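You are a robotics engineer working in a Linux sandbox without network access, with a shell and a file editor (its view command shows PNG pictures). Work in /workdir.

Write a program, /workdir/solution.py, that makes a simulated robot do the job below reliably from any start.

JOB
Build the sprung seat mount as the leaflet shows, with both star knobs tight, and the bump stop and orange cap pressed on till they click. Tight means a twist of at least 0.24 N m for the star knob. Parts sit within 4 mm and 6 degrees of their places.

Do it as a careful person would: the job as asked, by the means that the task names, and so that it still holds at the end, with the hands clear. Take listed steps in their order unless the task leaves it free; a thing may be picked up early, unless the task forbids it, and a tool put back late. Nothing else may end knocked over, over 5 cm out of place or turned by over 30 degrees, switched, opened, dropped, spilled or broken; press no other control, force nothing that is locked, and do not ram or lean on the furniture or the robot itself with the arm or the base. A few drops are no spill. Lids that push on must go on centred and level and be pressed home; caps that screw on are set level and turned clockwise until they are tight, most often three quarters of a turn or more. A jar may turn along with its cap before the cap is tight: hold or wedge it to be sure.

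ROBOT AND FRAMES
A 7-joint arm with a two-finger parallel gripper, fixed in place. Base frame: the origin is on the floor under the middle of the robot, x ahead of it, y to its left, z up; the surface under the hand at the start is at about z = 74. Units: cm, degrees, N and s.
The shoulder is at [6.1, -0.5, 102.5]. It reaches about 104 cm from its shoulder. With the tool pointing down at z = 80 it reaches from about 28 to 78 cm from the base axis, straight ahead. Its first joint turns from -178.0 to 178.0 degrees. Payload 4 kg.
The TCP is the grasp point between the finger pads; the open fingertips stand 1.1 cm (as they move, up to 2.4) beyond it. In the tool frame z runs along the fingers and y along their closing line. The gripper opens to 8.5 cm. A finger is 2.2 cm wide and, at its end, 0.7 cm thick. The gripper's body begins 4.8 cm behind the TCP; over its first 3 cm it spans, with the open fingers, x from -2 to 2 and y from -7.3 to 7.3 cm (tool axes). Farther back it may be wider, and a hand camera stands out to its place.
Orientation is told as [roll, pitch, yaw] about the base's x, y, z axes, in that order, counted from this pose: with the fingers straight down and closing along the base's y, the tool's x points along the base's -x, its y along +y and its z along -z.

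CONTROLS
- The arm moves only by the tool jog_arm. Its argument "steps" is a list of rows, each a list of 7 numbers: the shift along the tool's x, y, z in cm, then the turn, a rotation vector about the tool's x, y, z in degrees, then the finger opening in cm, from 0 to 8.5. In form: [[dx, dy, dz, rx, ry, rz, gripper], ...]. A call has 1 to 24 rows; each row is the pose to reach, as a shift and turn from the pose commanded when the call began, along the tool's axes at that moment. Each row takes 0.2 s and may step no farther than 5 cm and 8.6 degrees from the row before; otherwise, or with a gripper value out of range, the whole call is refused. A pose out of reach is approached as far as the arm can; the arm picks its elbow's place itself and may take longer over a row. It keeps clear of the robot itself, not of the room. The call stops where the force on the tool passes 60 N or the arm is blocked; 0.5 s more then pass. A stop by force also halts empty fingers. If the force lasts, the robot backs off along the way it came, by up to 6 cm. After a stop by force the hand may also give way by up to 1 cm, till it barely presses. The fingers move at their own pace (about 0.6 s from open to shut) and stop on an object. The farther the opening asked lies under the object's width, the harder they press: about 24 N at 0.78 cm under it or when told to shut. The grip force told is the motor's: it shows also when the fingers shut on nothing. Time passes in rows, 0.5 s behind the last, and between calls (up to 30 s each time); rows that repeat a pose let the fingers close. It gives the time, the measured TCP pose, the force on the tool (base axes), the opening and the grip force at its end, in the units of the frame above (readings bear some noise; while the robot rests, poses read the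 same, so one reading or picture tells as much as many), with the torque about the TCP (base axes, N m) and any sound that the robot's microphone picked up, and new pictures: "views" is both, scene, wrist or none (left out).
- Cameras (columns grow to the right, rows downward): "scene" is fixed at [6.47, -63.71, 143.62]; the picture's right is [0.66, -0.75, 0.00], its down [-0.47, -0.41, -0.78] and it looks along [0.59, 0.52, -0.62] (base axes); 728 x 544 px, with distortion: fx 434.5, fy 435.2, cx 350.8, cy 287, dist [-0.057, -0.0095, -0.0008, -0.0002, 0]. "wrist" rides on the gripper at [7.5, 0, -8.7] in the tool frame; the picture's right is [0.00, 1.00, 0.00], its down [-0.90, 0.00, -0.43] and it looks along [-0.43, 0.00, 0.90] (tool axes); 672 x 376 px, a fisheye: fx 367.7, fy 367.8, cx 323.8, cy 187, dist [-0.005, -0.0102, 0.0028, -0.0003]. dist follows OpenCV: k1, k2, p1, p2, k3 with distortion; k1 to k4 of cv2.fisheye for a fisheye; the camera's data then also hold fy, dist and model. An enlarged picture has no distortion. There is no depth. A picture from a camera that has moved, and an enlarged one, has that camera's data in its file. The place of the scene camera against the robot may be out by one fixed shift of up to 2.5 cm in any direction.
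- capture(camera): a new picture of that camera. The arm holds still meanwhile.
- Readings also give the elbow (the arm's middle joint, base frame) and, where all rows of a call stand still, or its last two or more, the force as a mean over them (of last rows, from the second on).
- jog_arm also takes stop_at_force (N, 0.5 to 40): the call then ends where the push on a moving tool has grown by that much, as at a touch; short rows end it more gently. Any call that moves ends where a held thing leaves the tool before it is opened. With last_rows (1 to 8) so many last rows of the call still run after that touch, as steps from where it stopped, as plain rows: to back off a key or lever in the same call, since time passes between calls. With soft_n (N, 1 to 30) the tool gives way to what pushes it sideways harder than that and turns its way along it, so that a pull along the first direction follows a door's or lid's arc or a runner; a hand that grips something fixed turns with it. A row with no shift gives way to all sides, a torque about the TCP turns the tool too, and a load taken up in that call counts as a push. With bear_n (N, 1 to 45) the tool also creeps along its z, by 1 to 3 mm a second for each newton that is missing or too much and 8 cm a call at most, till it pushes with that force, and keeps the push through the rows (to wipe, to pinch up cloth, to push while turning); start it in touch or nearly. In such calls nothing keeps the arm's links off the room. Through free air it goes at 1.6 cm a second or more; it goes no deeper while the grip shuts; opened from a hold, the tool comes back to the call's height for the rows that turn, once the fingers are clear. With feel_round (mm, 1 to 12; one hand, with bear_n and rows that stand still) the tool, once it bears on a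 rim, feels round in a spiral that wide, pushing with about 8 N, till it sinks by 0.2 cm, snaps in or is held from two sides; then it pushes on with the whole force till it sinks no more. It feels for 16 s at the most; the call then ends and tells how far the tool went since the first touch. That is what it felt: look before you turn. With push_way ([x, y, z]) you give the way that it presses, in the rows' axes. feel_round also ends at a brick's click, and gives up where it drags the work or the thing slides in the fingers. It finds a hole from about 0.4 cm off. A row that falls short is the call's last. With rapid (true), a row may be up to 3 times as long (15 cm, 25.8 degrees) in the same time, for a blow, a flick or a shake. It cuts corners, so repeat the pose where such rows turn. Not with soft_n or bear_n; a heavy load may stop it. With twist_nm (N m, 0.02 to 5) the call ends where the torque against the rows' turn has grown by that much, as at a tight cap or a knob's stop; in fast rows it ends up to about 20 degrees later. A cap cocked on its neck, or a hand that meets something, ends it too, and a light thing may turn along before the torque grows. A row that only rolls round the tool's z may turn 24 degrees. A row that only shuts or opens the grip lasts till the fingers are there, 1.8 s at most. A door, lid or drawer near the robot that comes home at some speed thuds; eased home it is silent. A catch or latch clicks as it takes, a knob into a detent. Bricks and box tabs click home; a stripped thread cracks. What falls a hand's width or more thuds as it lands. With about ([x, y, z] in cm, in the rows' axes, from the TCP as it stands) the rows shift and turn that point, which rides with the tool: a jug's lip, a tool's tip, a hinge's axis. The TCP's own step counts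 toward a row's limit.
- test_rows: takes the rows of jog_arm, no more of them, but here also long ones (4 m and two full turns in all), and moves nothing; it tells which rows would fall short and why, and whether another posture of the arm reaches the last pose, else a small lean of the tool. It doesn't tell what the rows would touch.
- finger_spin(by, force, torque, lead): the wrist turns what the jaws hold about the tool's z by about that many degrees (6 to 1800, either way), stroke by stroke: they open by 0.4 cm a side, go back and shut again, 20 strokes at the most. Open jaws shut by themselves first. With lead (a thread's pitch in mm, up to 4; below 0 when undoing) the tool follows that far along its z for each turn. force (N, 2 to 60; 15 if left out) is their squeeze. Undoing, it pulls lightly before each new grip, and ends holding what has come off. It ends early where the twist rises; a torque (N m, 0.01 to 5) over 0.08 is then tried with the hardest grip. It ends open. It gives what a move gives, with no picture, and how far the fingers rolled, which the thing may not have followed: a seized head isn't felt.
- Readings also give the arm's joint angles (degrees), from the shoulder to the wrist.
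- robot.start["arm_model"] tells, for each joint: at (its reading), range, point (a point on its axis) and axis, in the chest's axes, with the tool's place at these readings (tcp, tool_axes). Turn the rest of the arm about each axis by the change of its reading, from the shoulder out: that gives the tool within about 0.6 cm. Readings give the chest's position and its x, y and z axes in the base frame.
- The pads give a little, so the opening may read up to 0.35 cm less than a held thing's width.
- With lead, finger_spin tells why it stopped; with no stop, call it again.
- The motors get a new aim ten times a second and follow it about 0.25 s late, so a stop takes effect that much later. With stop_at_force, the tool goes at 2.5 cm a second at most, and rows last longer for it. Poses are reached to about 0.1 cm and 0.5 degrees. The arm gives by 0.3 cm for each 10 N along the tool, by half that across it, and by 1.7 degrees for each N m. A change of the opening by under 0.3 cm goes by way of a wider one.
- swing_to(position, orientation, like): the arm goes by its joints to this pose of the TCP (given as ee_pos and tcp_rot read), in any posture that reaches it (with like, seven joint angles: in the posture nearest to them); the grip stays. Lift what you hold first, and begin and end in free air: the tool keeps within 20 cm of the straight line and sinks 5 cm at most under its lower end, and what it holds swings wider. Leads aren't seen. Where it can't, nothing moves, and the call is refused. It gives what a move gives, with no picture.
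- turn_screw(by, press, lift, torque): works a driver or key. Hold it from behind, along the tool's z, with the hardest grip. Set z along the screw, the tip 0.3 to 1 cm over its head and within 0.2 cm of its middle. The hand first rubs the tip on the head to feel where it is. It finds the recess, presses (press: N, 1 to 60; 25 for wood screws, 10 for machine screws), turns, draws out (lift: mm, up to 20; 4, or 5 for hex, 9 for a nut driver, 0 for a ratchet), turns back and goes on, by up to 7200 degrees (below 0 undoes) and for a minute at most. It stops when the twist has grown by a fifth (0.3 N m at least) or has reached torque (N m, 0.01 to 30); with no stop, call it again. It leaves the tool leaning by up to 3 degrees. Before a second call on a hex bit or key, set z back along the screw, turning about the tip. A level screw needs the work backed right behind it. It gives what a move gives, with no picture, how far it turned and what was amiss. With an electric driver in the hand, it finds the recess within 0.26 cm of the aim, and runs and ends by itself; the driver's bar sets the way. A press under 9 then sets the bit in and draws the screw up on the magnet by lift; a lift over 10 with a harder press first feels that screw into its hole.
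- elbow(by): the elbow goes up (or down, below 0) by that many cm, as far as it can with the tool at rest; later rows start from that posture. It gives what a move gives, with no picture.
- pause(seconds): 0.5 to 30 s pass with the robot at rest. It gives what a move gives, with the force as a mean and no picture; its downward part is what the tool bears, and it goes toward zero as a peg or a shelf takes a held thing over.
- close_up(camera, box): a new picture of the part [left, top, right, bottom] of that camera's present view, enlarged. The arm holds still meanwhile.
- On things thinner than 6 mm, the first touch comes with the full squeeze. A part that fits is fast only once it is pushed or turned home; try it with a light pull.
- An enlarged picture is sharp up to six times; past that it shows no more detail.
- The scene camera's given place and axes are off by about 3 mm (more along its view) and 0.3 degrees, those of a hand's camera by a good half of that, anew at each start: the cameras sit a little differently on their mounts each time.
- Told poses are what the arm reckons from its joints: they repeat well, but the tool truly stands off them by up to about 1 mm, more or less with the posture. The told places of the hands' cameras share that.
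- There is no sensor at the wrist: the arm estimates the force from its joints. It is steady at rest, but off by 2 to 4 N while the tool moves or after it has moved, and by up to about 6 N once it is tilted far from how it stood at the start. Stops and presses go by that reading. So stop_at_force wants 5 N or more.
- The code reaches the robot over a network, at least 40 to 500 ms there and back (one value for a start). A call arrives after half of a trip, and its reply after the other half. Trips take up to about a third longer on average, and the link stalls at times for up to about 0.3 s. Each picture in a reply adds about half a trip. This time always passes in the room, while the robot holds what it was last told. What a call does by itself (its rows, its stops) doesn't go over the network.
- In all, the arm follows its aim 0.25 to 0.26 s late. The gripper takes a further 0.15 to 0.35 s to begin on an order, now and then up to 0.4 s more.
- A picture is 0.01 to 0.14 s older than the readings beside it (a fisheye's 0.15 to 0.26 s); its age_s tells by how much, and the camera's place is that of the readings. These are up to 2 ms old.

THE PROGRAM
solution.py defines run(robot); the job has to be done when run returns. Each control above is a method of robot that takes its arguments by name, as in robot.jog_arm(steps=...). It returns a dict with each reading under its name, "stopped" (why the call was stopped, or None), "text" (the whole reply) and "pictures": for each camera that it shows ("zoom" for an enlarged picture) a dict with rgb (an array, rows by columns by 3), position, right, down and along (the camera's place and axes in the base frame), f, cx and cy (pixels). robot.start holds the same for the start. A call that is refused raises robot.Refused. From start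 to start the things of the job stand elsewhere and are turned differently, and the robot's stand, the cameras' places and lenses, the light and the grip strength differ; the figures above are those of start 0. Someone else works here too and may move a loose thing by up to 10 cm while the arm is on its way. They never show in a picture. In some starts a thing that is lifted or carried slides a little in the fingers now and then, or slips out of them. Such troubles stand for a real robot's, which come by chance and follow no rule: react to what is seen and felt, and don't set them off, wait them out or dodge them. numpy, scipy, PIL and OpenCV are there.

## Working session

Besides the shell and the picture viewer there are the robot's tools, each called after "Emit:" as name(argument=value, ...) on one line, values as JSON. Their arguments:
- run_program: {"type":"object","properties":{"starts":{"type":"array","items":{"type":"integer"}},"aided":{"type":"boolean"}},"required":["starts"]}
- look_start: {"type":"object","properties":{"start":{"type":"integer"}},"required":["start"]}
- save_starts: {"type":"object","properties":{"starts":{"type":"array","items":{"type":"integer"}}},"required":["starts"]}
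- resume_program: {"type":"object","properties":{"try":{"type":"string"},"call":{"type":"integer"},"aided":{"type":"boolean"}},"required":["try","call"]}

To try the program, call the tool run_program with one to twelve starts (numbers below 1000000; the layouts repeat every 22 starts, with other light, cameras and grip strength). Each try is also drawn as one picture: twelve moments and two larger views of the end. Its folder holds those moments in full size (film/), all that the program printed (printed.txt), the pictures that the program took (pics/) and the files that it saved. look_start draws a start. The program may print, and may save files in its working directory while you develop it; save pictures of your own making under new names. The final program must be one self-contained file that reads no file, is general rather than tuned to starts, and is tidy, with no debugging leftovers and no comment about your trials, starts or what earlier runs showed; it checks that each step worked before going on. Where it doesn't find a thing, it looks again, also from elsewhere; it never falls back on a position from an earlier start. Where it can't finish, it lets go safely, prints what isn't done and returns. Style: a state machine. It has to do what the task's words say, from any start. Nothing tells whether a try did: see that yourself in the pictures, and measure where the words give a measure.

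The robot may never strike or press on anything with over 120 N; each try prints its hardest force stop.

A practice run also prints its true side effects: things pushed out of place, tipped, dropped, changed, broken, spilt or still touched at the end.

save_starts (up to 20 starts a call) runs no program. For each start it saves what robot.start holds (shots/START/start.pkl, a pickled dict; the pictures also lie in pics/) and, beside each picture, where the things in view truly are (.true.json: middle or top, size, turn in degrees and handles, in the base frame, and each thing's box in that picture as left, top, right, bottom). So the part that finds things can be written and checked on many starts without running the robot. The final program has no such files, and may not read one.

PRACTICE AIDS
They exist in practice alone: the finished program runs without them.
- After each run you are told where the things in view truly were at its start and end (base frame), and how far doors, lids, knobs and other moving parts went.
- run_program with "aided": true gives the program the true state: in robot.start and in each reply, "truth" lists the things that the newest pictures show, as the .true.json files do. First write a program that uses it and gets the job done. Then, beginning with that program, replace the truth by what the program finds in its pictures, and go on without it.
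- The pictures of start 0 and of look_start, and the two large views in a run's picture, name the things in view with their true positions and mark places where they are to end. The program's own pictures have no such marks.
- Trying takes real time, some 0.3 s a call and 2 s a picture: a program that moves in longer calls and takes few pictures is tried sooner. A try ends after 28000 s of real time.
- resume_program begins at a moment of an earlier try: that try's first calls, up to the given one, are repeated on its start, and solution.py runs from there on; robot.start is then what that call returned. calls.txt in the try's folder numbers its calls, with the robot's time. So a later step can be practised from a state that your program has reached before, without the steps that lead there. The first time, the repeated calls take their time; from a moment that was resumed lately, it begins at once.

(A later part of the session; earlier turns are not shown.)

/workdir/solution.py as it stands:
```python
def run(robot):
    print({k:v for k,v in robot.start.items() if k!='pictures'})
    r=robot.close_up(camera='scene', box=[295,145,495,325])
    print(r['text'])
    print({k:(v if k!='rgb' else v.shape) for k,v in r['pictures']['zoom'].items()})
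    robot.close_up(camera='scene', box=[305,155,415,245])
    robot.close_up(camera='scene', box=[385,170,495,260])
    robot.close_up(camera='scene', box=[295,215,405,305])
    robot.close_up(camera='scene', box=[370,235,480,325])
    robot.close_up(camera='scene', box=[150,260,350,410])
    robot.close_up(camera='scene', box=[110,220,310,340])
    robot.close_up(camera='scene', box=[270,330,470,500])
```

View /workdir/tmp/a.png

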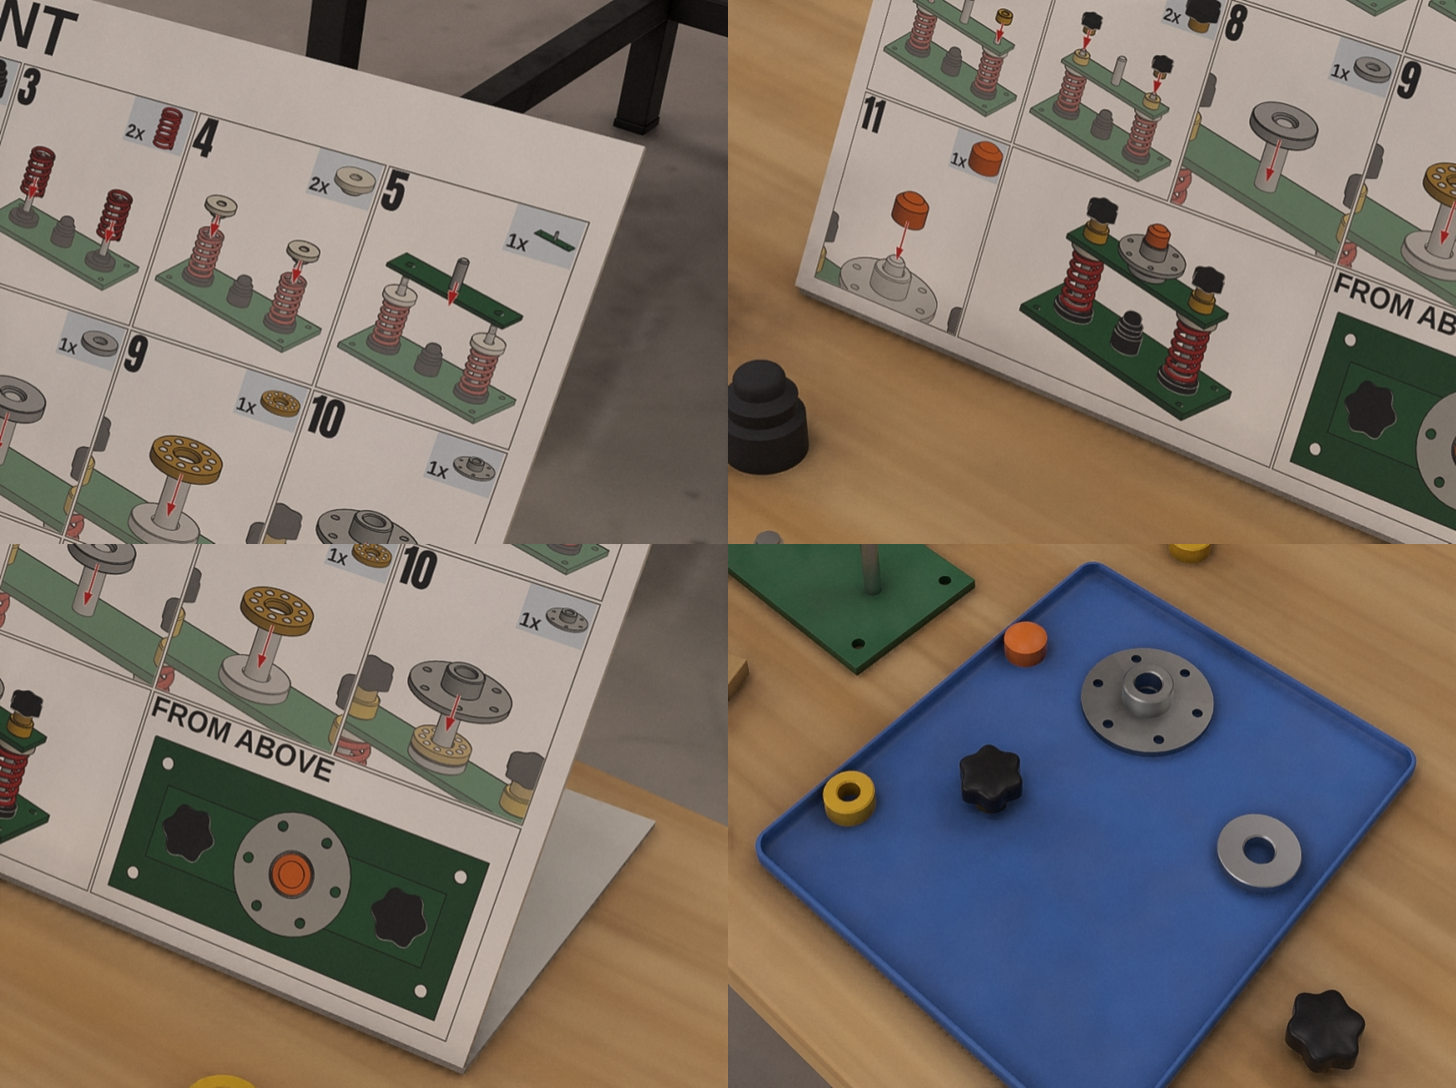

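View /workdir/tmp/s0.png

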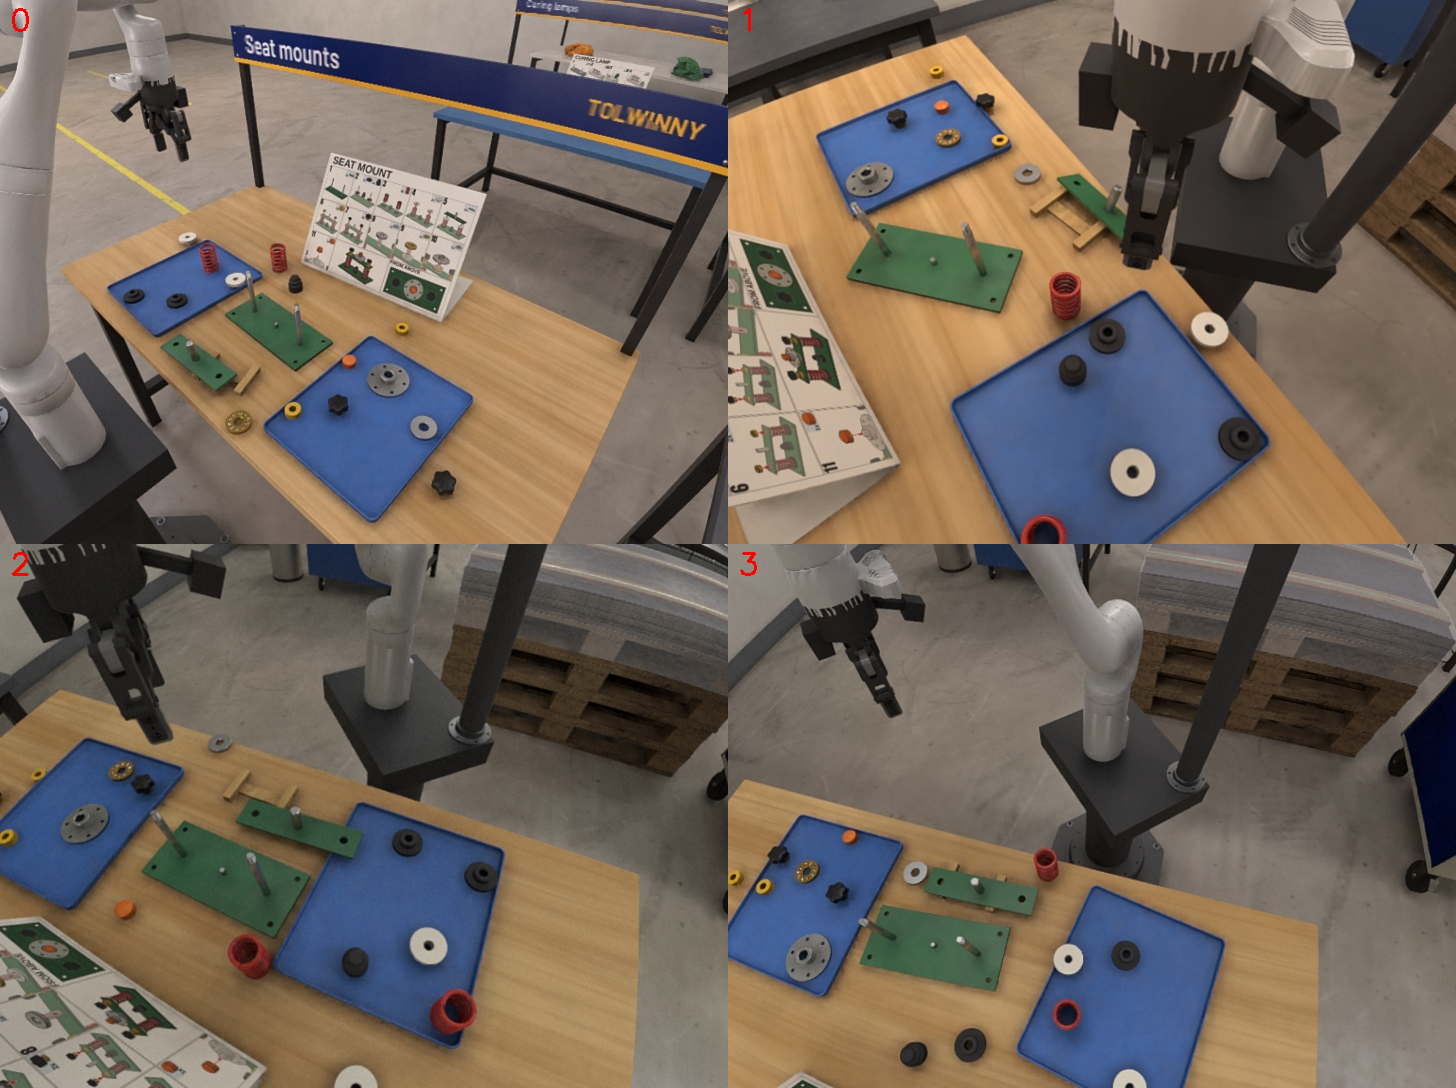

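View /workdir/tmp/s4.png

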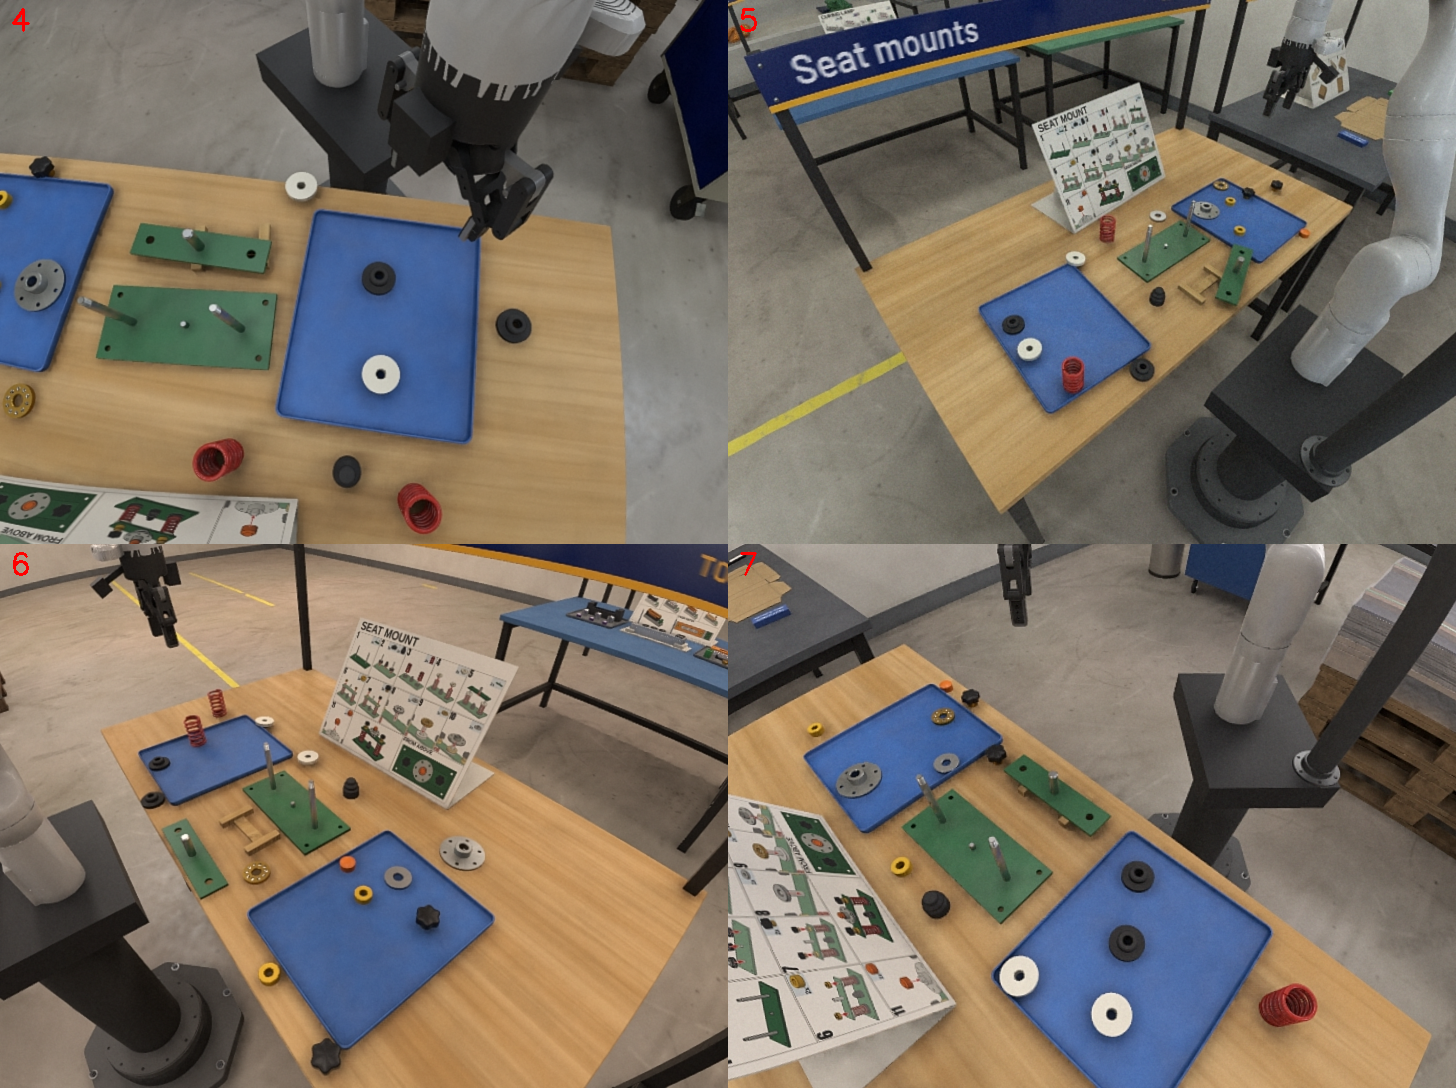

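```bash
cd /workdir; python3 - <<'EOF'
import cv2, numpy as np, pickle, json
ims=[]
for s in range(8,20):
    d=pickle.load(open(f'shots/{s}/start.pkl','rb'))
    im=d['pictures']['scene']['rgb'][:,:,::-1].copy()
    cv2.putText(im,str(s),(10,30),0,1,(0,0,255),2)
    ims.append(cv2.resize(im,(520,388),interpolation=cv2.INTER_AREA))
cv2.imwrite('tmp/a.png',np.vstack([np.hstack(ims[i:i+3]) for i in range(0,12,3)]))
for s in range(20):
    th={}
    for c in ('scene','wrist'):
        for t in json.load(open(f'shots/{s}/pics/000_{c}.true.json'))['things']:
            th[(t['name'],tuple(t['centre']))]=t
    L=list(th.values())
    b=[t for t in L if t['name']=='mount base']
    p=[t for t in L if t['name']=='bridge plate']
    r=[np.hypot(t['centre'][0]-6,t['centre'][1]) for t in L]
    a=[np.degrees(np.arctan2(t['centre'][1],t['centre'][0]-6)) for t in L]
    print(s,len(L),'base',[(t['centre'],t['yaw'],t['foot_top_z']) for t in b],'plate',[(t['centre'],t['yaw'],t['tilt']) for t in p],'r %.0f-%.0f a %.0f..%.0f'%(min(r),max(r),min(a),max(a)), [(t['name'],t['tilt']) for t in L if t['tilt'] and t['name']!='bridge plate'])
    sz={}
    for t in L: sz[t['name']]=t['size']
    if s in(0,5,9,13):print(sz)
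EOF
```

```text
0 16 base [([49.2, -4.4, 80.1], 88.0, [74.0, 86.2])] plate [([31.1, 0.1, 77.8], 91.0, 6)] r 25-67 a -56..49 []
{'mount base': [25.0, 11.0, 12.2], 'spring seat': [5.0, 5.0, 1.8], 'coil spring': [4.2, 4.2, 7.0], 'guide bush': [5.0, 5.0, 1.8], 'rebound buffer': [3.0, 3.0, 1.4], 'bridge plate': [21.0, 5.2, 5.2], 'bearing race': [4.8, 4.8, 0.8], 'ball cage': [4.8, 4.8, 0.9], 'seat flange': [8.4, 8.4, 2.0], 'star knob': [3.4, 3.9, 2.8], 'bump stop': [3.6, 3.6, 4.0]}
1 16 base [([52.0, 34.6, 80.1], 0.0, [74.0, 86.2])] plate [([27.7, 18.3, 77.4], 142.0, 23)] r 28-69 a -11..90 [('star knob', 5)]
2 16 base [([48.3, 31.3, 80.1], 133.0, [74.0, 86.2])] plate [([34.9, 28.1, 78.0], 138.0, 0)] r 38-82 a -3..84 []
3 16 base [([56.0, 24.8, 80.1], -39.0, [74.0, 86.2])] plate [([44.7, 19.7, 78.0], 138.0, 0)] r 34-83 a -6..63 []
4 16 base [([52.3, 26.8, 80.1], -40.0, [74.0, 86.2])] plate [([44.6, 17.9, 78.0], 135.0, 0)] r 27-77 a -13..81 [('star knob', 5)]
5 16 base [([49.8, -2.4, 80.1], -91.0, [74.0, 86.2])] plate [([32.0, -8.2, 78.0], -67.0, 0)] r 27-66 a -53..55 [('guide bush', 9)]
{'mount base': [25.0, 11.0, 12.2], 'spring seat': [5.0, 5.0, 1.8], 'coil spring': [4.2, 4.2, 7.0], 'guide bush': [5.0, 5.0, 1.8], 'rebound buffer': [3.0, 3.0, 1.4], 'bridge plate': [21.0, 5.2, 5.2], 'bearing race': [4.8, 4.8, 0.8], 'ball cage': [4.8, 4.8, 0.9], 'seat flange': [8.4, 8.4, 2.0], 'star knob': [3.4, 3.9, 2.8], 'bump stop': [3.6, 3.6, 4.0]}
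6 16 base [([50.2, -9.5, 80.1], 90.0, [74.0, 86.2])] plate [([28.2, -8.9, 76.6], -91.0, 0)] r 24-74 a -67..42 [('guide bush', 8)]
7 16 base [([57.2, 33.9, 80.1], -42.0, [74.0, 86.2])] plate [([44.2, 23.5, 78.0], -43.0, 0)] r 45-89 a -3..81 []
8 16 base [([51.9, 32.7, 80.1], -177.0, [74.0, 86.2])] plate [([31.6, 16.3, 77.4], -57.0, 23)] r 30-83 a -13..85 [('guide bush', 8)]
9 16 base [([43.7, 36.8, 80.1], -49.0, [74.0, 86.2])] plate [([32.9, 26.4, 78.0], -28.0, 0)] r 38-76 a -3..88 []
{'mount base': [25.0, 11.0, 12.2], 'spring seat': [5.0, 5.0, 1.8], 'coil spring': [4.2, 4.2, 7.0], 'guide bush': [5.0, 5.0, 1.8], 'rebound buffer': [3.0, 3.0, 1.4], 'bridge plate': [21.0, 5.2, 5.2], 'bearing race': [4.8, 4.8, 0.8], 'ball cage': [4.8, 4.8, 0.9], 'seat flange': [8.4, 8.4, 2.0], 'star knob': [3.4, 3.9, 2.8], 'bump stop': [3.6, 3.6, 4.0]}
10 16 base [([47.2, 45.2, 80.1], 96.0, [74.0, 86.2])] plate [([29.2, 39.5, 78.0], 132.0, 0)] r 39-81 a 7..94 [('guide bush', 9)]
11 16 base [([53.7, 33.5, 80.1], -41.0, [74.0, 86.2])] plate [([46.0, 24.8, 78.0], -45.0, 0)] r 41-87 a -8..80 []
12 16 base [([44.8, 28.8, 80.1], -51.0, [74.0, 86.2])] plate [([40.5, 11.1, 78.0], 142.0, 0)] r 36-82 a -14..87 [('guide bush', 8)]
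13 16 base [([49.3, 32.0, 80.1], -40.0, [74.0, 86.2])] plate [([47.1, 13.0, 78.0], 141.0, 0)] r 43-78 a -6..77 []
{'mount base': [25.0, 11.0, 12.2], 'spring seat': [5.0, 5.0, 1.8], 'coil spring': [4.2, 4.2, 7.0], 'guide bush': [5.0, 5.0, 1.8], 'rebound buffer': [3.0, 3.0, 1.4], 'bridge plate': [21.0, 5.2, 5.2], 'bearing race': [4.8, 4.8, 0.8], 'ball cage': [4.8, 4.8, 0.9], 'seat flange': [8.4, 8.4, 2.0], 'star knob': [3.4, 3.9, 2.8], 'bump stop': [3.6, 3.6, 4.0]}
14 16 base [([43.5, 35.7, 80.1], -43.0, [74.0, 86.2])] plate [([37.6, 23.0, 78.0], -37.0, 0)] r 33-72 a -10..90 []
15 16 base [([54.1, -4.6, 80.1], 178.0, [74.0, 86.2])] plate [([31.9, -8.4, 77.7], -98.0, 4)] r 27-76 a -56..47 []
16 16 base [([54.9, -18.8, 80.1], -177.0, [74.0, 86.2])] plate [([34.6, -13.4, 78.0], -86.0, 0)] r 32-76 a -67..35 []
17 16 base [([52.6, -10.0, 80.1], -82.0, [74.0, 86.2])] plate [([30.0, -5.1, 77.9], 134.0, 7)] r 25-65 a -67..36 []
18 16 base [([44.8, 34.7, 80.1], -44.0, [74.0, 86.2])] plate [([33.6, 21.8, 78.0], -95.0, 0)] r 35-76 a -13..85 []
19 16 base [([53.9, 32.0, 80.1], -43.0, [74.0, 86.2])] plate [([51.7, 15.9, 78.0], -38.0, 0)] r 38-75 a -14..77 []
```

View /workdir/tmp/a.png

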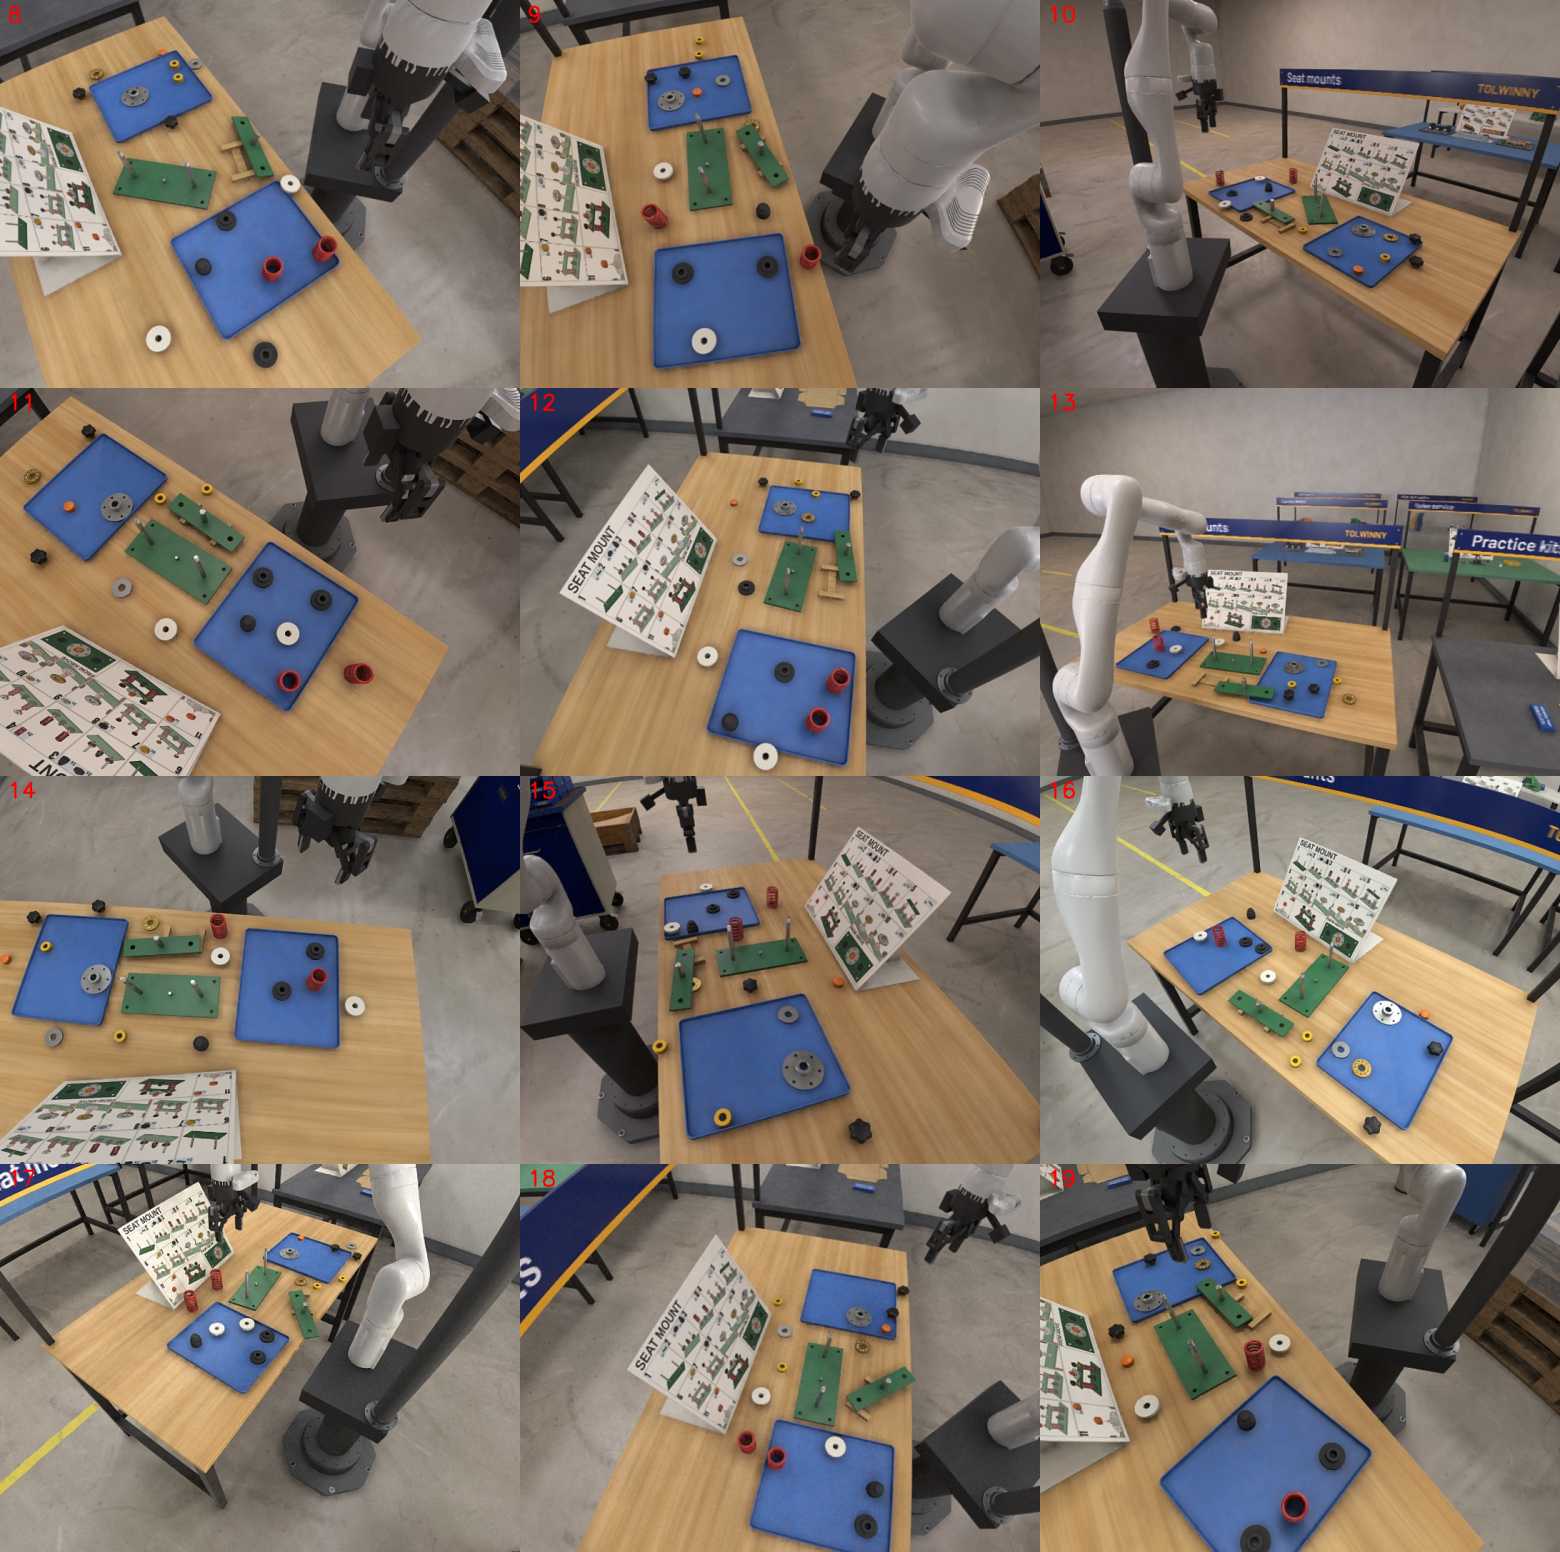

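```bash
cd /workdir; cat > tmp/truth.py <<'EOF'
import json, numpy as np
def truth(s):
    th={}
    for c in ('scene','wrist'):
        for t in json.load(open(f'/workdir/shots/{s}/pics/000_{c}.true.json'))['things']:
            th[(t['name'],tuple(t['centre']))]=t
    return list(th.values())
EOF
python3 - <<'EOF'
import sys; sys.path.insert(0,'tmp')
from truth import *
for s in range(20):
    L=truth(s)
    out=[]
    for t in L:
        c=t['centre'];r=np.hypot(c[0]-6,c[1])
        if r>70 or r<28: out.append('%s r%.0f'%(t['name'],r))
    zs=[(t['name'],t['foot_top_z'][0],t['tilt']) for t in L if t['foot_top_z'][0] not in (74.0,74.4) or t['tilt']]
    near=[]
    for i,a in enumerate(L):
        for b in L[:i]:
            if a['name'] in('mount base','bridge plate') or b['name'] in('mount base','bridge plate'): continue
            d=np.hypot(*(np.array(a['centre'])-b['centre'])[:2])-a['size'][1]/2-b['size'][1]/2
            if d<2.5: near.append((a['name'],b['name'],round(d,1)))
    print(s,out,'\n    ',zs,near)
EOF
```

```text
0 ['bridge plate r25'] 
     [('bridge plate', 74.0, 6)] []
1 [] 
     [('bridge plate', 74.0, 23), ('star knob', 73.9, 5)] []
2 ['guide bush r74', 'rebound buffer r73', 'rebound buffer r78', 'star knob r82'] 
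     [('bridge plate', 75.4, 0)] []
3 ['rebound buffer r77', 'rebound buffer r83', 'seat flange r73', 'star knob r73', 'bump stop r71'] 
     [('bridge plate', 75.4, 0)] []
4 ['coil spring r72', 'guide bush r27', 'bearing race r77', 'ball cage r75', 'star knob r74'] 
     [('bridge plate', 75.4, 0), ('star knob', 73.9, 5)] [('star knob', 'rebound buffer', np.float64(2.1))]
5 ['bridge plate r27'] 
     [('guide bush', 73.7, 9), ('bridge plate', 75.3, 0)] []
6 ['spring seat r25', 'bridge plate r24', 'seat flange r74'] 
     [('guide bush', 73.8, 8)] []
7 ['coil spring r88', 'rebound buffer r89', 'rebound buffer r72', 'seat flange r77', 'bump stop r70'] 
     [('bridge plate', 75.4, 0)] []
8 ['guide bush r77', 'ball cage r82', 'star knob r83'] 
     [('guide bush', 73.8, 8), ('bridge plate', 74.0, 23)] []
9 ['rebound buffer r72', 'guide bush r73', 'star knob r76'] 
     [('bridge plate', 75.4, 0)] []
10 ['coil spring r71', 'coil spring r81', 'guide bush r76', 'star knob r74'] 
     [('guide bush', 73.7, 9), ('bridge plate', 75.4, 0)] []
11 ['coil spring r70', 'guide bush r72', 'bearing race r73', 'ball cage r87', 'star knob r71', 'star knob r87'] 
     [('bridge plate', 75.4, 0)] []
12 ['rebound buffer r74', 'star knob r82'] 
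     [('guide bush', 73.7, 8), ('bridge plate', 75.4, 0)] []
13 ['spring seat r78', 'rebound buffer r73', 'coil spring r78', 'bearing race r76', 'ball cage r72', 'bump stop r71'] 
     [('bridge plate', 75.4, 0)] []
14 ['bearing race r72'] 
     [('bridge plate', 75.3, 0)] []
15 ['bridge plate r27', 'star knob r76'] 
     [('bridge plate', 74.5, 4)] [('bump stop', 'guide bush', np.float64(2.4))]
16 ['star knob r76'] 
     [('bridge plate', 75.4, 0)] [('spring seat', 'spring seat', np.float64(2.2)), ('ball cage', 'bearing race', np.float64(2.3))]
17 ['bridge plate r25'] 
     [('bridge plate', 74.0, 7)] []
18 ['spring seat r72', 'rebound buffer r76'] 
     [('bridge plate', 75.4, 0)] []
19 ['spring seat r70', 'guide bush r70', 'star knob r74', 'star knob r75'] 
     [('bridge plate', 75.4, 0)] []
```

```bash
cd /workdir; mkdir -p dev; cat > dev/lib0.py <<'EOF'
import numpy as np, pickle, time
from scipy.spatial.transform import Rotation as Rot
R0=np.diag([-1.,1.,-1.])
def Rz(a): return Rot.from_euler('z',a,degrees=True).as_matrix()
def Ry(a): return Rot.from_euler('y',a,degrees=True).as_matrix()
def toolR(yaw,tilt=0): return Rz(yaw)@Ry(tilt)@R0
class Arm:
    def __init__(s,robot):
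        s.r=robot; s.log=[]; s.take(robot.start); s.grip=s.opening; s.cp,s.cR=s.p.copy(),s.R.copy()
    def take(s,d):
        s.d=d
        if 'ee_pos' in d:
            s.p=np.array(d['ee_pos']); s.R=Rot.from_euler('xyz',d['tcp_rot'],degrees=True).as_matrix()@R0
            s.q=np.array(d['joint angles']); s.opening=d['opening']
        return d
    def rows(s,p,R,grip,step=4.5,n=None):
        dp=s.cR.T@(np.array(p)-s.cp); rv=Rot.from_matrix(s.cR.T@R).as_rotvec(degrees=True)
        n=n or max(1,int(np.ceil(max(np.linalg.norm(dp)/step,np.linalg.norm(rv)/8.2))))
        return [[*(dp*k/n),*(rv*k/n),grip] for k in range(1,n+1)]
    def move(s,p,R=None,grip=None,step=4.5,hold=0,**kw):
        R=s.cR if R is None else R
        if grip is not None: s.grip=grip
        rows=s.rows(p,R,s.grip,step); rows+= [rows[-1]]*hold
        assert len(rows)<=24
        d=s.take(s.r.jog_arm(steps=[[float(x) for x in r] for r in rows],**kw))
        if d['stopped']: s.cp,s.cR=s.p.copy(),s.R.copy()
        else: s.cp,s.cR=np.array(p,float),R
        return d
    def swing(s,p,R,like=None):
        rpy=Rot.from_matrix(R@R0).as_euler('xyz',degrees=True)
        kw={} if like is None else {'like':[float(x) for x in like]}
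        d=s.take(s.r.swing_to(position=[float(x) for x in p],orientation=[float(x) for x in rpy],**kw))
        s.cp,s.cR=np.array(p,float),R
        return d
    def say(s,tag=''):
        d=s.d
        print(tag,'t',d.get('t'),'p',s.p,'err',np.round(s.p-s.cp,2),np.round(Rot.from_matrix(s.R@s.cR.T).as_rotvec(degrees=True),1),'q',s.q,'F',d.get('contact_force'),'T',d.get('wrist_torque'),'op',d.get('opening'),d.get('grasp_force'),'stop',d['stopped'])
    def zoom(s,box,cam='wrist',tag=''):
        d=s.r.close_up(camera=cam,box=[int(x) for x in box]); pic=d['pictures']['zoom']
        s.log.append((tag,pic,s.p.copy(),s.R.copy(),s.opening)); return pic
    def cap(s,cam='wrist',tag=''):
        d=s.r.capture(camera=cam); pic=d['pictures'][cam]
        s.log.append((tag,pic,s.p.copy(),s.R.copy(),s.opening)); return pic
    def save(s): pickle.dump(s.log,open('log.pkl','wb'))
EOF
cat dev/lib0.py > solution.py; cat >> solution.py <<'EOF'
def run(robot):
    a=Arm(robot); T=robot.start['truth']
    a.swing([45,0,110],toolR(180),like=[0,20,0,80,0,80,0]); a.say('swing'); print(a.d['text']); print(a.d.keys())
    a.cap(tag='top')
    a.swing([35,0,120],toolR(180,-20),like=[0,20,0,80,0,80,0]); a.say('swing')
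    a.cap(tag='top')
    a.swing([35,-25,110],toolR(180),like=[-30,20,0,80,0,80,0]); a.say('swing')
    for yaw in (140,230,275):
        a.move([35,-25,110],toolR(yaw)); a.say('yaw')
        sc=robot.start['pictures']['scene']
        v=np.array([35,-25,120])-sc['position']; u=sc['f']*(v@sc['right'])/(v@sc['along'])+sc['cx']; w=sc['f']*(v@sc['down'])/(v@sc['along'])+sc['cy']
        a.zoom([u-160,max(0,w-120),u+160,max(0,w-120)+240],'scene',tag='hand')
    a.move([35,-25,110],toolR(180))
    done=set()
    T=T+[{'name':'cap','centre':[49.3,-24.3,75.2],'foot_top_z':[74.4,76]}]
    for t in T:
        if t['name'] in done or t['name'] in('mount base','bridge plate'): continue
        done.add(t['name'])
        c=np.array(t['centre']); c[2]=t['foot_top_z'][1]
        az=np.degrees(np.arctan2(c[1],c[0]-6))
        R=toolR(az+180)
        if t['name'] in('bump stop',): R=toolR(az+90)
        if t['name'] in('coil spring',): R=toolR(az+90)
        if t['name'] in('guide bush',): R=toolR(az+270)
        if t['name'] in('cap',): R=toolR(az+90)
        a.move([a.cp[0],a.cp[1],95]); a.move([c[0],c[1],95],R); a.move(c+[0,0,4],R); a.say(t['name'])
        a.zoom([324-90,140,324+90,300],tag=t['name'])
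    a.move([a.cp[0],a.cp[1],100])
    a.save()
EOF
```

```text
(no output)
```

Emit:
run_program(starts=[0], aided=true)

```text
start 0: the program crashed; ended at 9 s after 3 calls; force stops 0; side effects: none; picture: runs/003_start0/film.png
truly, at the start (base frame, cm): mount base middle [49.2, -4.4, 80.1], turned 88.0 degrees; spring seat middle [39.1, 20.9, 75.3], turned -47.0 degrees; coil spring middle [65.3, 12.8, 77.5], turned 106.0 degrees; guide bush middle [53.2, 15.7, 75.3], turned -72.0 degrees; rebound buffer middle [36.1, -24.0, 75.1], turned 29.0 degrees; spring seat middle [32.9, 30.7, 75.3], turned 76.0 degrees; coil spring middle [52.8, 26.2, 77.9], turned 88.0 degrees; guide bush middle [56.5, 43.6, 74.9], turned -40.0 degrees; rebound buffer middle [67.3, -26.0, 74.7], turned 176.0 degrees; bridge plate middle [31.1, 0.1, 77.8], turned 91.0 degrees; bearing race middle [49.1, -44.1, 74.8], turned -155.0 degrees; ball cage middle [28.1, -18.0, 74.4], turned -173.0 degrees; seat flange middle [53.8, -32.5, 75.4], turned 170.0 degrees; star knob middle [42.0, -29.9, 75.8], turned -133.0 degrees; star knob middle [42.1, -52.6, 75.4], turned 138.0 degrees; bump stop middle [62.2, 3.2, 76.0], turned 147.0 degrees
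truly, at the end (base frame, cm): mount base middle [49.2, -4.4, 80.1], turned 88.0 degrees; spring seat middle [39.1, 20.9, 75.3], turned -47.0 degrees; coil spring middle [65.3, 12.8, 77.5], turned 106.0 degrees; guide bush middle [53.2, 15.7, 75.3], turned -72.0 degrees; rebound buffer middle [36.1, -24.0, 75.1], turned 29.0 degrees; spring seat middle [32.9, 30.7, 75.3], turned 76.0 degrees; coil spring middle [52.8, 26.2, 77.9], turned 88.0 degrees; guide bush middle [56.5, 43.6, 74.9], turned -40.0 degrees; rebound buffer middle [67.3, -26.0, 74.7], turned 176.0 degrees; bridge plate middle [31.1, 0.1, 77.8], turned 91.0 degrees; bearing race middle [49.1, -44.1, 74.8], turned -155.0 degrees; ball cage middle [28.1, -18.0, 74.4], turned -173.0 degrees; seat flange middle [53.8, -32.5, 75.4], turned 170.0 degrees; star knob middle [42.0, -29.9, 75.8], turned -133.0 degrees; star knob middle [42.1, -52.6, 75.4], turned 138.0 degrees; bump stop middle [62.2, 3.2, 76.0], turned 147.0 degrees
swing t 7.9 p [ 4.5000e+01 -3.0000e-02  1.0997e+02] err [ 0.   -0.03 -0.03] [0. 0. 0.] q [-2.5 10.6 -2.8 84.8  0.5 84.6 -0.3] F [0.2, 2.3, -0.3] T [-0.31, 0.08, -0.08] op 8.5 0.1 stop None
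t: 7.9
ee_pos: [45.0, -0.03, 109.97]
tcp_rot: [0.0, 0.0, -180.0]
contact_force: [0.2, 2.3, -0.3]
wrist_torque: [-0.31, 0.08, -0.08]
opening: 8.5
grasp_force: 0.1
joint angles: [-2.5, 10.6, -2.8, 84.8, 0.5, 84.6, -0.3]
elbow: [13.71, -0.89, 143.81]
chest position: [-0.01, -0.01, 102.45]
chest axes: [[1.0, 0.0, 0.0], [0.0, 1.0, 0.0], [0.0, 0.0, 1.0]]
dict_keys(['stopped', 'text', 't', 'ee_pos', 'tcp_rot', 'contact_force', 'wrist_torque', 'opening', 'grasp_force', 'joint angles', 'elbow', 'chest position', 'chest axes', 'truth', 'pictures'])
Traceback (most recent call last):
  File "solution.py", line 49, in run
    a.swing([35,0,120],toolR(180,-20),like=[0,20,0,80,0,80,0]); a.say('swing')
    ~~~~~~~^^^^^^^^^^^^^^^^^^^^^^^^^^^^^^^^^^^^^^^^^^^^^^^^^^^
  File "solution.py", line 32, in swing
    d=s.take(s.r.swing_to(position=[float(x) for x in p],orientation=[float(x) for x in rpy],**kw))
             ~~~~~~~~~~~~^^^^^^^^^^^^^^^^^^^^^^^^^^^^^^^^^^^^^^^^^^^^^^^^^^^^^^^^^^^^^^^^^^^^^^^^^
Refused: it found no way there; nothing moved
```

```bash
cd /workdir; python3 - <<'EOF'
s=open('solution.py').read()
s=s.replace("a.swing([35,0,120],toolR(180,-20),like=[0,20,0,80,0,80,0]); a.say('swing')","a.move([42,0,118],toolR(180,20)); a.say('move')")
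s=s.replace("a.swing([35,-25,110],toolR(180),like=[-30,20,0,80,0,80,0]); a.say('swing')","a.move([35,-25,110],toolR(180)); a.say('move')")
open('solution.py','w').write(s)
EOF
```

```text
(no output)
```

Emit:
run_program(starts=[0], aided=true)

```text
start 0: the program ran to its end; ended at 84 s after 53 calls; force stops 0; side effects: none; picture: runs/004_start0/film.png
truly, at the start (base frame, cm): mount base middle [49.2, -4.4, 80.1], turned 88.0 degrees; spring seat middle [39.1, 20.9, 75.3], turned -47.0 degrees; coil spring middle [65.3, 12.8, 77.5], turned 106.0 degrees; guide bush middle [53.2, 15.7, 75.3], turned -72.0 degrees; rebound buffer middle [36.1, -24.0, 75.1], turned 29.0 degrees; spring seat middle [32.9, 30.7, 75.3], turned 76.0 degrees; coil spring middle [52.8, 26.2, 77.9], turned 88.0 degrees; guide bush middle [56.5, 43.6, 74.9], turned -40.0 degrees; rebound buffer middle [67.3, -26.0, 74.7], turned 176.0 degrees; bridge plate middle [31.1, 0.1, 77.8], turned 91.0 degrees; bearing race middle [49.1, -44.1, 74.8], turned -155.0 degrees; ball cage middle [28.1, -18.0, 74.4], turned -173.0 degrees; seat flange middle [53.8, -32.5, 75.4], turned 170.0 degrees; star knob middle [42.0, -29.9, 75.8], turned -133.0 degrees; star knob middle [42.1, -52.6, 75.4], turned 138.0 degrees; bump stop middle [62.2, 3.2, 76.0], turned 147.0 degrees
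truly, at the end (base frame, cm): mount base middle [49.2, -4.4, 80.1], turned 88.0 degrees; spring seat middle [39.1, 20.9, 75.3], turned -47.0 degrees; coil spring middle [65.3, 12.8, 77.5], turned 106.0 degrees; guide bush middle [53.2, 15.7, 75.3], turned -72.0 degrees; rebound buffer middle [36.1, -24.0, 75.1], turned 29.0 degrees; spring seat middle [32.9, 30.7, 75.3], turned 76.0 degrees; coil spring middle [52.8, 26.2, 77.9], turned 88.0 degrees; rebound buffer middle [67.3, -26.0, 74.7], turned 176.0 degrees; bridge plate middle [31.1, 0.1, 77.8], turned 91.0 degrees; bearing race middle [49.1, -44.1, 74.8], turned -155.0 degrees; ball cage middle [28.1, -18.0, 74.4], turned -173.0 degrees; seat flange middle [53.8, -32.5, 75.4], turned 170.0 degrees; star knob middle [42.0, -29.9, 75.8], turned -133.0 degrees; star knob middle [42.1, -52.6, 75.4], turned 138.0 degrees; bump stop middle [62.2, 3.2, 76.0], turned 147.0 degrees; pivot cap middle [52.0, -23.8, 75.2], turned 18.0 degrees
.1  0.  -0.1] q [-19.4   9.8  26.6  86.5  -4.5  84.8   6. ] F [-0.9, 0.7, -0.5] T [-0.03, 0.01, 0.05] op 8.5 0.0 stop None
yaw t 17.8 p [ 35.01 -25.05 109.98] err [ 0.01 -0.05 -0.02] [-0.2  0.1  0.1] q [-27.8   9.4  15.9  86.4  -2.4  84.4  93.9] F [0.2, 0.3, 0.1] T [0.04, 0.1, 0.07] op 8.5 0.1 stop None
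yaw t 20.1 p [ 35.04 -25.01 110.02] err [ 0.04 -0.01  0.02] [-0.1 -0.2  0.1] q [-32.    9.3  11.   86.3  -1.8  84.4 138. ] F [-0.9, -0.9, 0.4] T [0.08, -0.04, 0.05] op 8.5 0.0 stop None
spring seat t 29.8 p [39.11 20.94 80.2 ] err [0.01 0.04 0.  ] [-0.1 -0.1  0.2] q [ 27.2  33.   -6.8 115.5   7.1  31.9  -6.6] F [-0.5, -0.2, 0.8] T [0.03, -0.02, 0.0] op 8.5 0.1 stop None
coil spring t 36.8 p [65.31 12.81 85.  ] err [0.01 0.01 0.  ] [-0.1  0.3  0.1] q [ 20.1  50.7  17.2  65.4 -14.6  66.2 -80.6] F [0.0, 0.3, 0.6] T [-0.2, 0.11, -0.07] op 8.5 0.1 stop None
guide bush t 44.8 p [55.95 14.93 80.16] err [ 2.75 -0.77 -0.04] [ 0.  -0.2 41. ] q [  55.2   82.7   98.5   91.3  -82.6   98.2 -173.4] F [-0.6, -1.2, 1.0] T [0.13, -0.01, -0.16] op 8.5 0.2 stop None
rebound buffer t 49.5 p [55.94 14.64 79.69] err [19.84 38.64 -0.11] [   0.3    0.2 -172.5] q [  55.1   80.9   95.4   91.6  -81.    95.  -173.7] F [0.8, 0.7, 1.7] T [-0.22, 0.17, 0.12] op 8.5 0.2 stop None
bearing race t 54.2 p [55.29 15.36 79.08] err [ 6.19 59.46 -0.12] [ 3.000e-01  1.000e-01 -1.654e+02] q [  56.4   81.8   95.5   92.8  -81.7   95.  -174. ] F [-0.4, 1.8, 1.0] T [-0.22, 0.09, -0.04] op 8.5 0.1 stop None
ball cage t 59.4 p [62.45 11.12 81.34] err [34.35 29.12  2.44] [   4.9    4.1 -169.3] q [  45.3   79.4   94.5   82.2  -84.3   95.3 -171.2] F [-0.7, 8.8, 41.2] T [1.41, -0.75, 0.11] op 8.5 0.0 stop None
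seat flange t 65.3 p [34.09 19.98 80.05] err [-19.71  52.48  -0.35] [   0.8    0.2 -170. ] q [  84.7   82.4  105.5  126.8  -75.1   97.4 -160.1] F [-1.3, 0.6, 2.5] T [-0.23, -0.06, 0.0] op 8.5 0.0 stop None
star knob t 70.2 p [46.08 19.52 80.93] err [ 4.08 49.42 -0.27] [   0.9    0.3 -170.1] q [  70.3   81.5  101.3  107.4  -79.1   97.8 -171. ] F [-1.6, 0.5, 1.1] T [-0.16, -0.09, 0.06] op 8.5 0.0 stop None
bump stop t 76.4 p [ 31.84 -16.57  81.41] err [-30.36 -19.77  -0.59] [   1.     0.6 -170.1] q [  19.5   66.5   97.3  132.5  -68.1   80.1 -144.3] F [-0.5, 0.4, 0.3] T [-0.1, -0.28, 0.07] op 8.5 0.0 stop None
cap t 81.8 p [35.73 -2.48 79.53] err [-13.57  21.82  -0.47] [   0.8    0.3 -153.2] q [  40.4   95.4  119.8  135.1  -72.4  115.  -175.5] F [-0.8, -1.6, 0.8] T [0.14, 0.04, -0.04] op 8.5 0.0 stop None
```

```bash
cd /workdir; ls runs/004_start0 runs/004_start0/pics; head -8 runs/004_start0/printed.txt | cut -c1-200; cat > dev/mont.py <<'EOF'
import sys,cv2,numpy as np
def mont(files,out,cols=2,w=700,label=True):
    ims=[]
    for f in files:
        im=cv2.imread(f) if isinstance(f,str) else f
        im=cv2.resize(im,(w,int(im.shape[0]*w/im.shape[1])),interpolation=cv2.INTER_AREA)
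        if label and isinstance(f,str): cv2.putText(im,f.split('/')[-1][:-4],(3,14),0,0.45,(0,255,255),1)
        ims.append(im)
    rows=[]
    for i in range(0,len(ims),cols):
        r=ims[i:i+cols]; h=max(x.shape[0] for x in r)
        r=[np.pad(x,((0,h-x.shape[0]),(0,0),(0,0))) for x in r]+[np.zeros((h,w,3),np.uint8)]*(cols-len(r))
        rows.append(np.hstack(r))
    cv2.imwrite(out,np.vstack(rows))
if __name__=='__main__':
    mont(sys.argv[3:],'/workdir/tmp/a.png',int(sys.argv[1]),int(sys.argv[2]))
EOF
python3 dev/mont.py 2 700 $(ls runs/004_start0/pics/*.png | sed -n 3,10p)
```

```text
runs/004_start0:
calls.txt
film
film.png
log.pkl
pics
printed.txt
solution.py

runs/004_start0/pics:
000_scene.json
000_scene.png
000_wrist.json
000_wrist.png
003_wrist.json
003_wrist.png
005_wrist.json
005_wrist.png
009_zoom.json
009_zoom.png
011_zoom.json
011_zoom.png
014_zoom.json
014_zoom.png
020_zoom.json
020_zoom.png
026_zoom.json
026_zoom.png
031_zoom.json
031_zoom.png
036_zoom.json
036_zoom.png
040_zoom.json
040_zoom.png
045_zoom.json
045_zoom.png
050_zoom.json
050_zoom.png
055_zoom.json
055_zoom.png
060_zoom.json
060_zoom.png
065_zoom.json
065_zoom.png
swing t 7.9 p [ 4.5000e+01 -3.0000e-02  1.0997e+02] err [ 0.   -0.03 -0.03] [0. 0. 0.] q [-2.5 10.6 -2.8 84.8  0.5 84.6 -0.3] F [0.2, 2.3, -0.3] T [-0.31, 0.08, -0.08] op 8.5 0.1 stop None
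t: 7.9
ee_pos: [45.0, -0.03, 109.97]
tcp_rot: [0.0, 0.0, -180.0]
contact_force: [0.2, 2.3, -0.3]
wrist_torque: [-0.31, 0.08, -0.08]
opening: 8.5
grasp_force: 0.1
```

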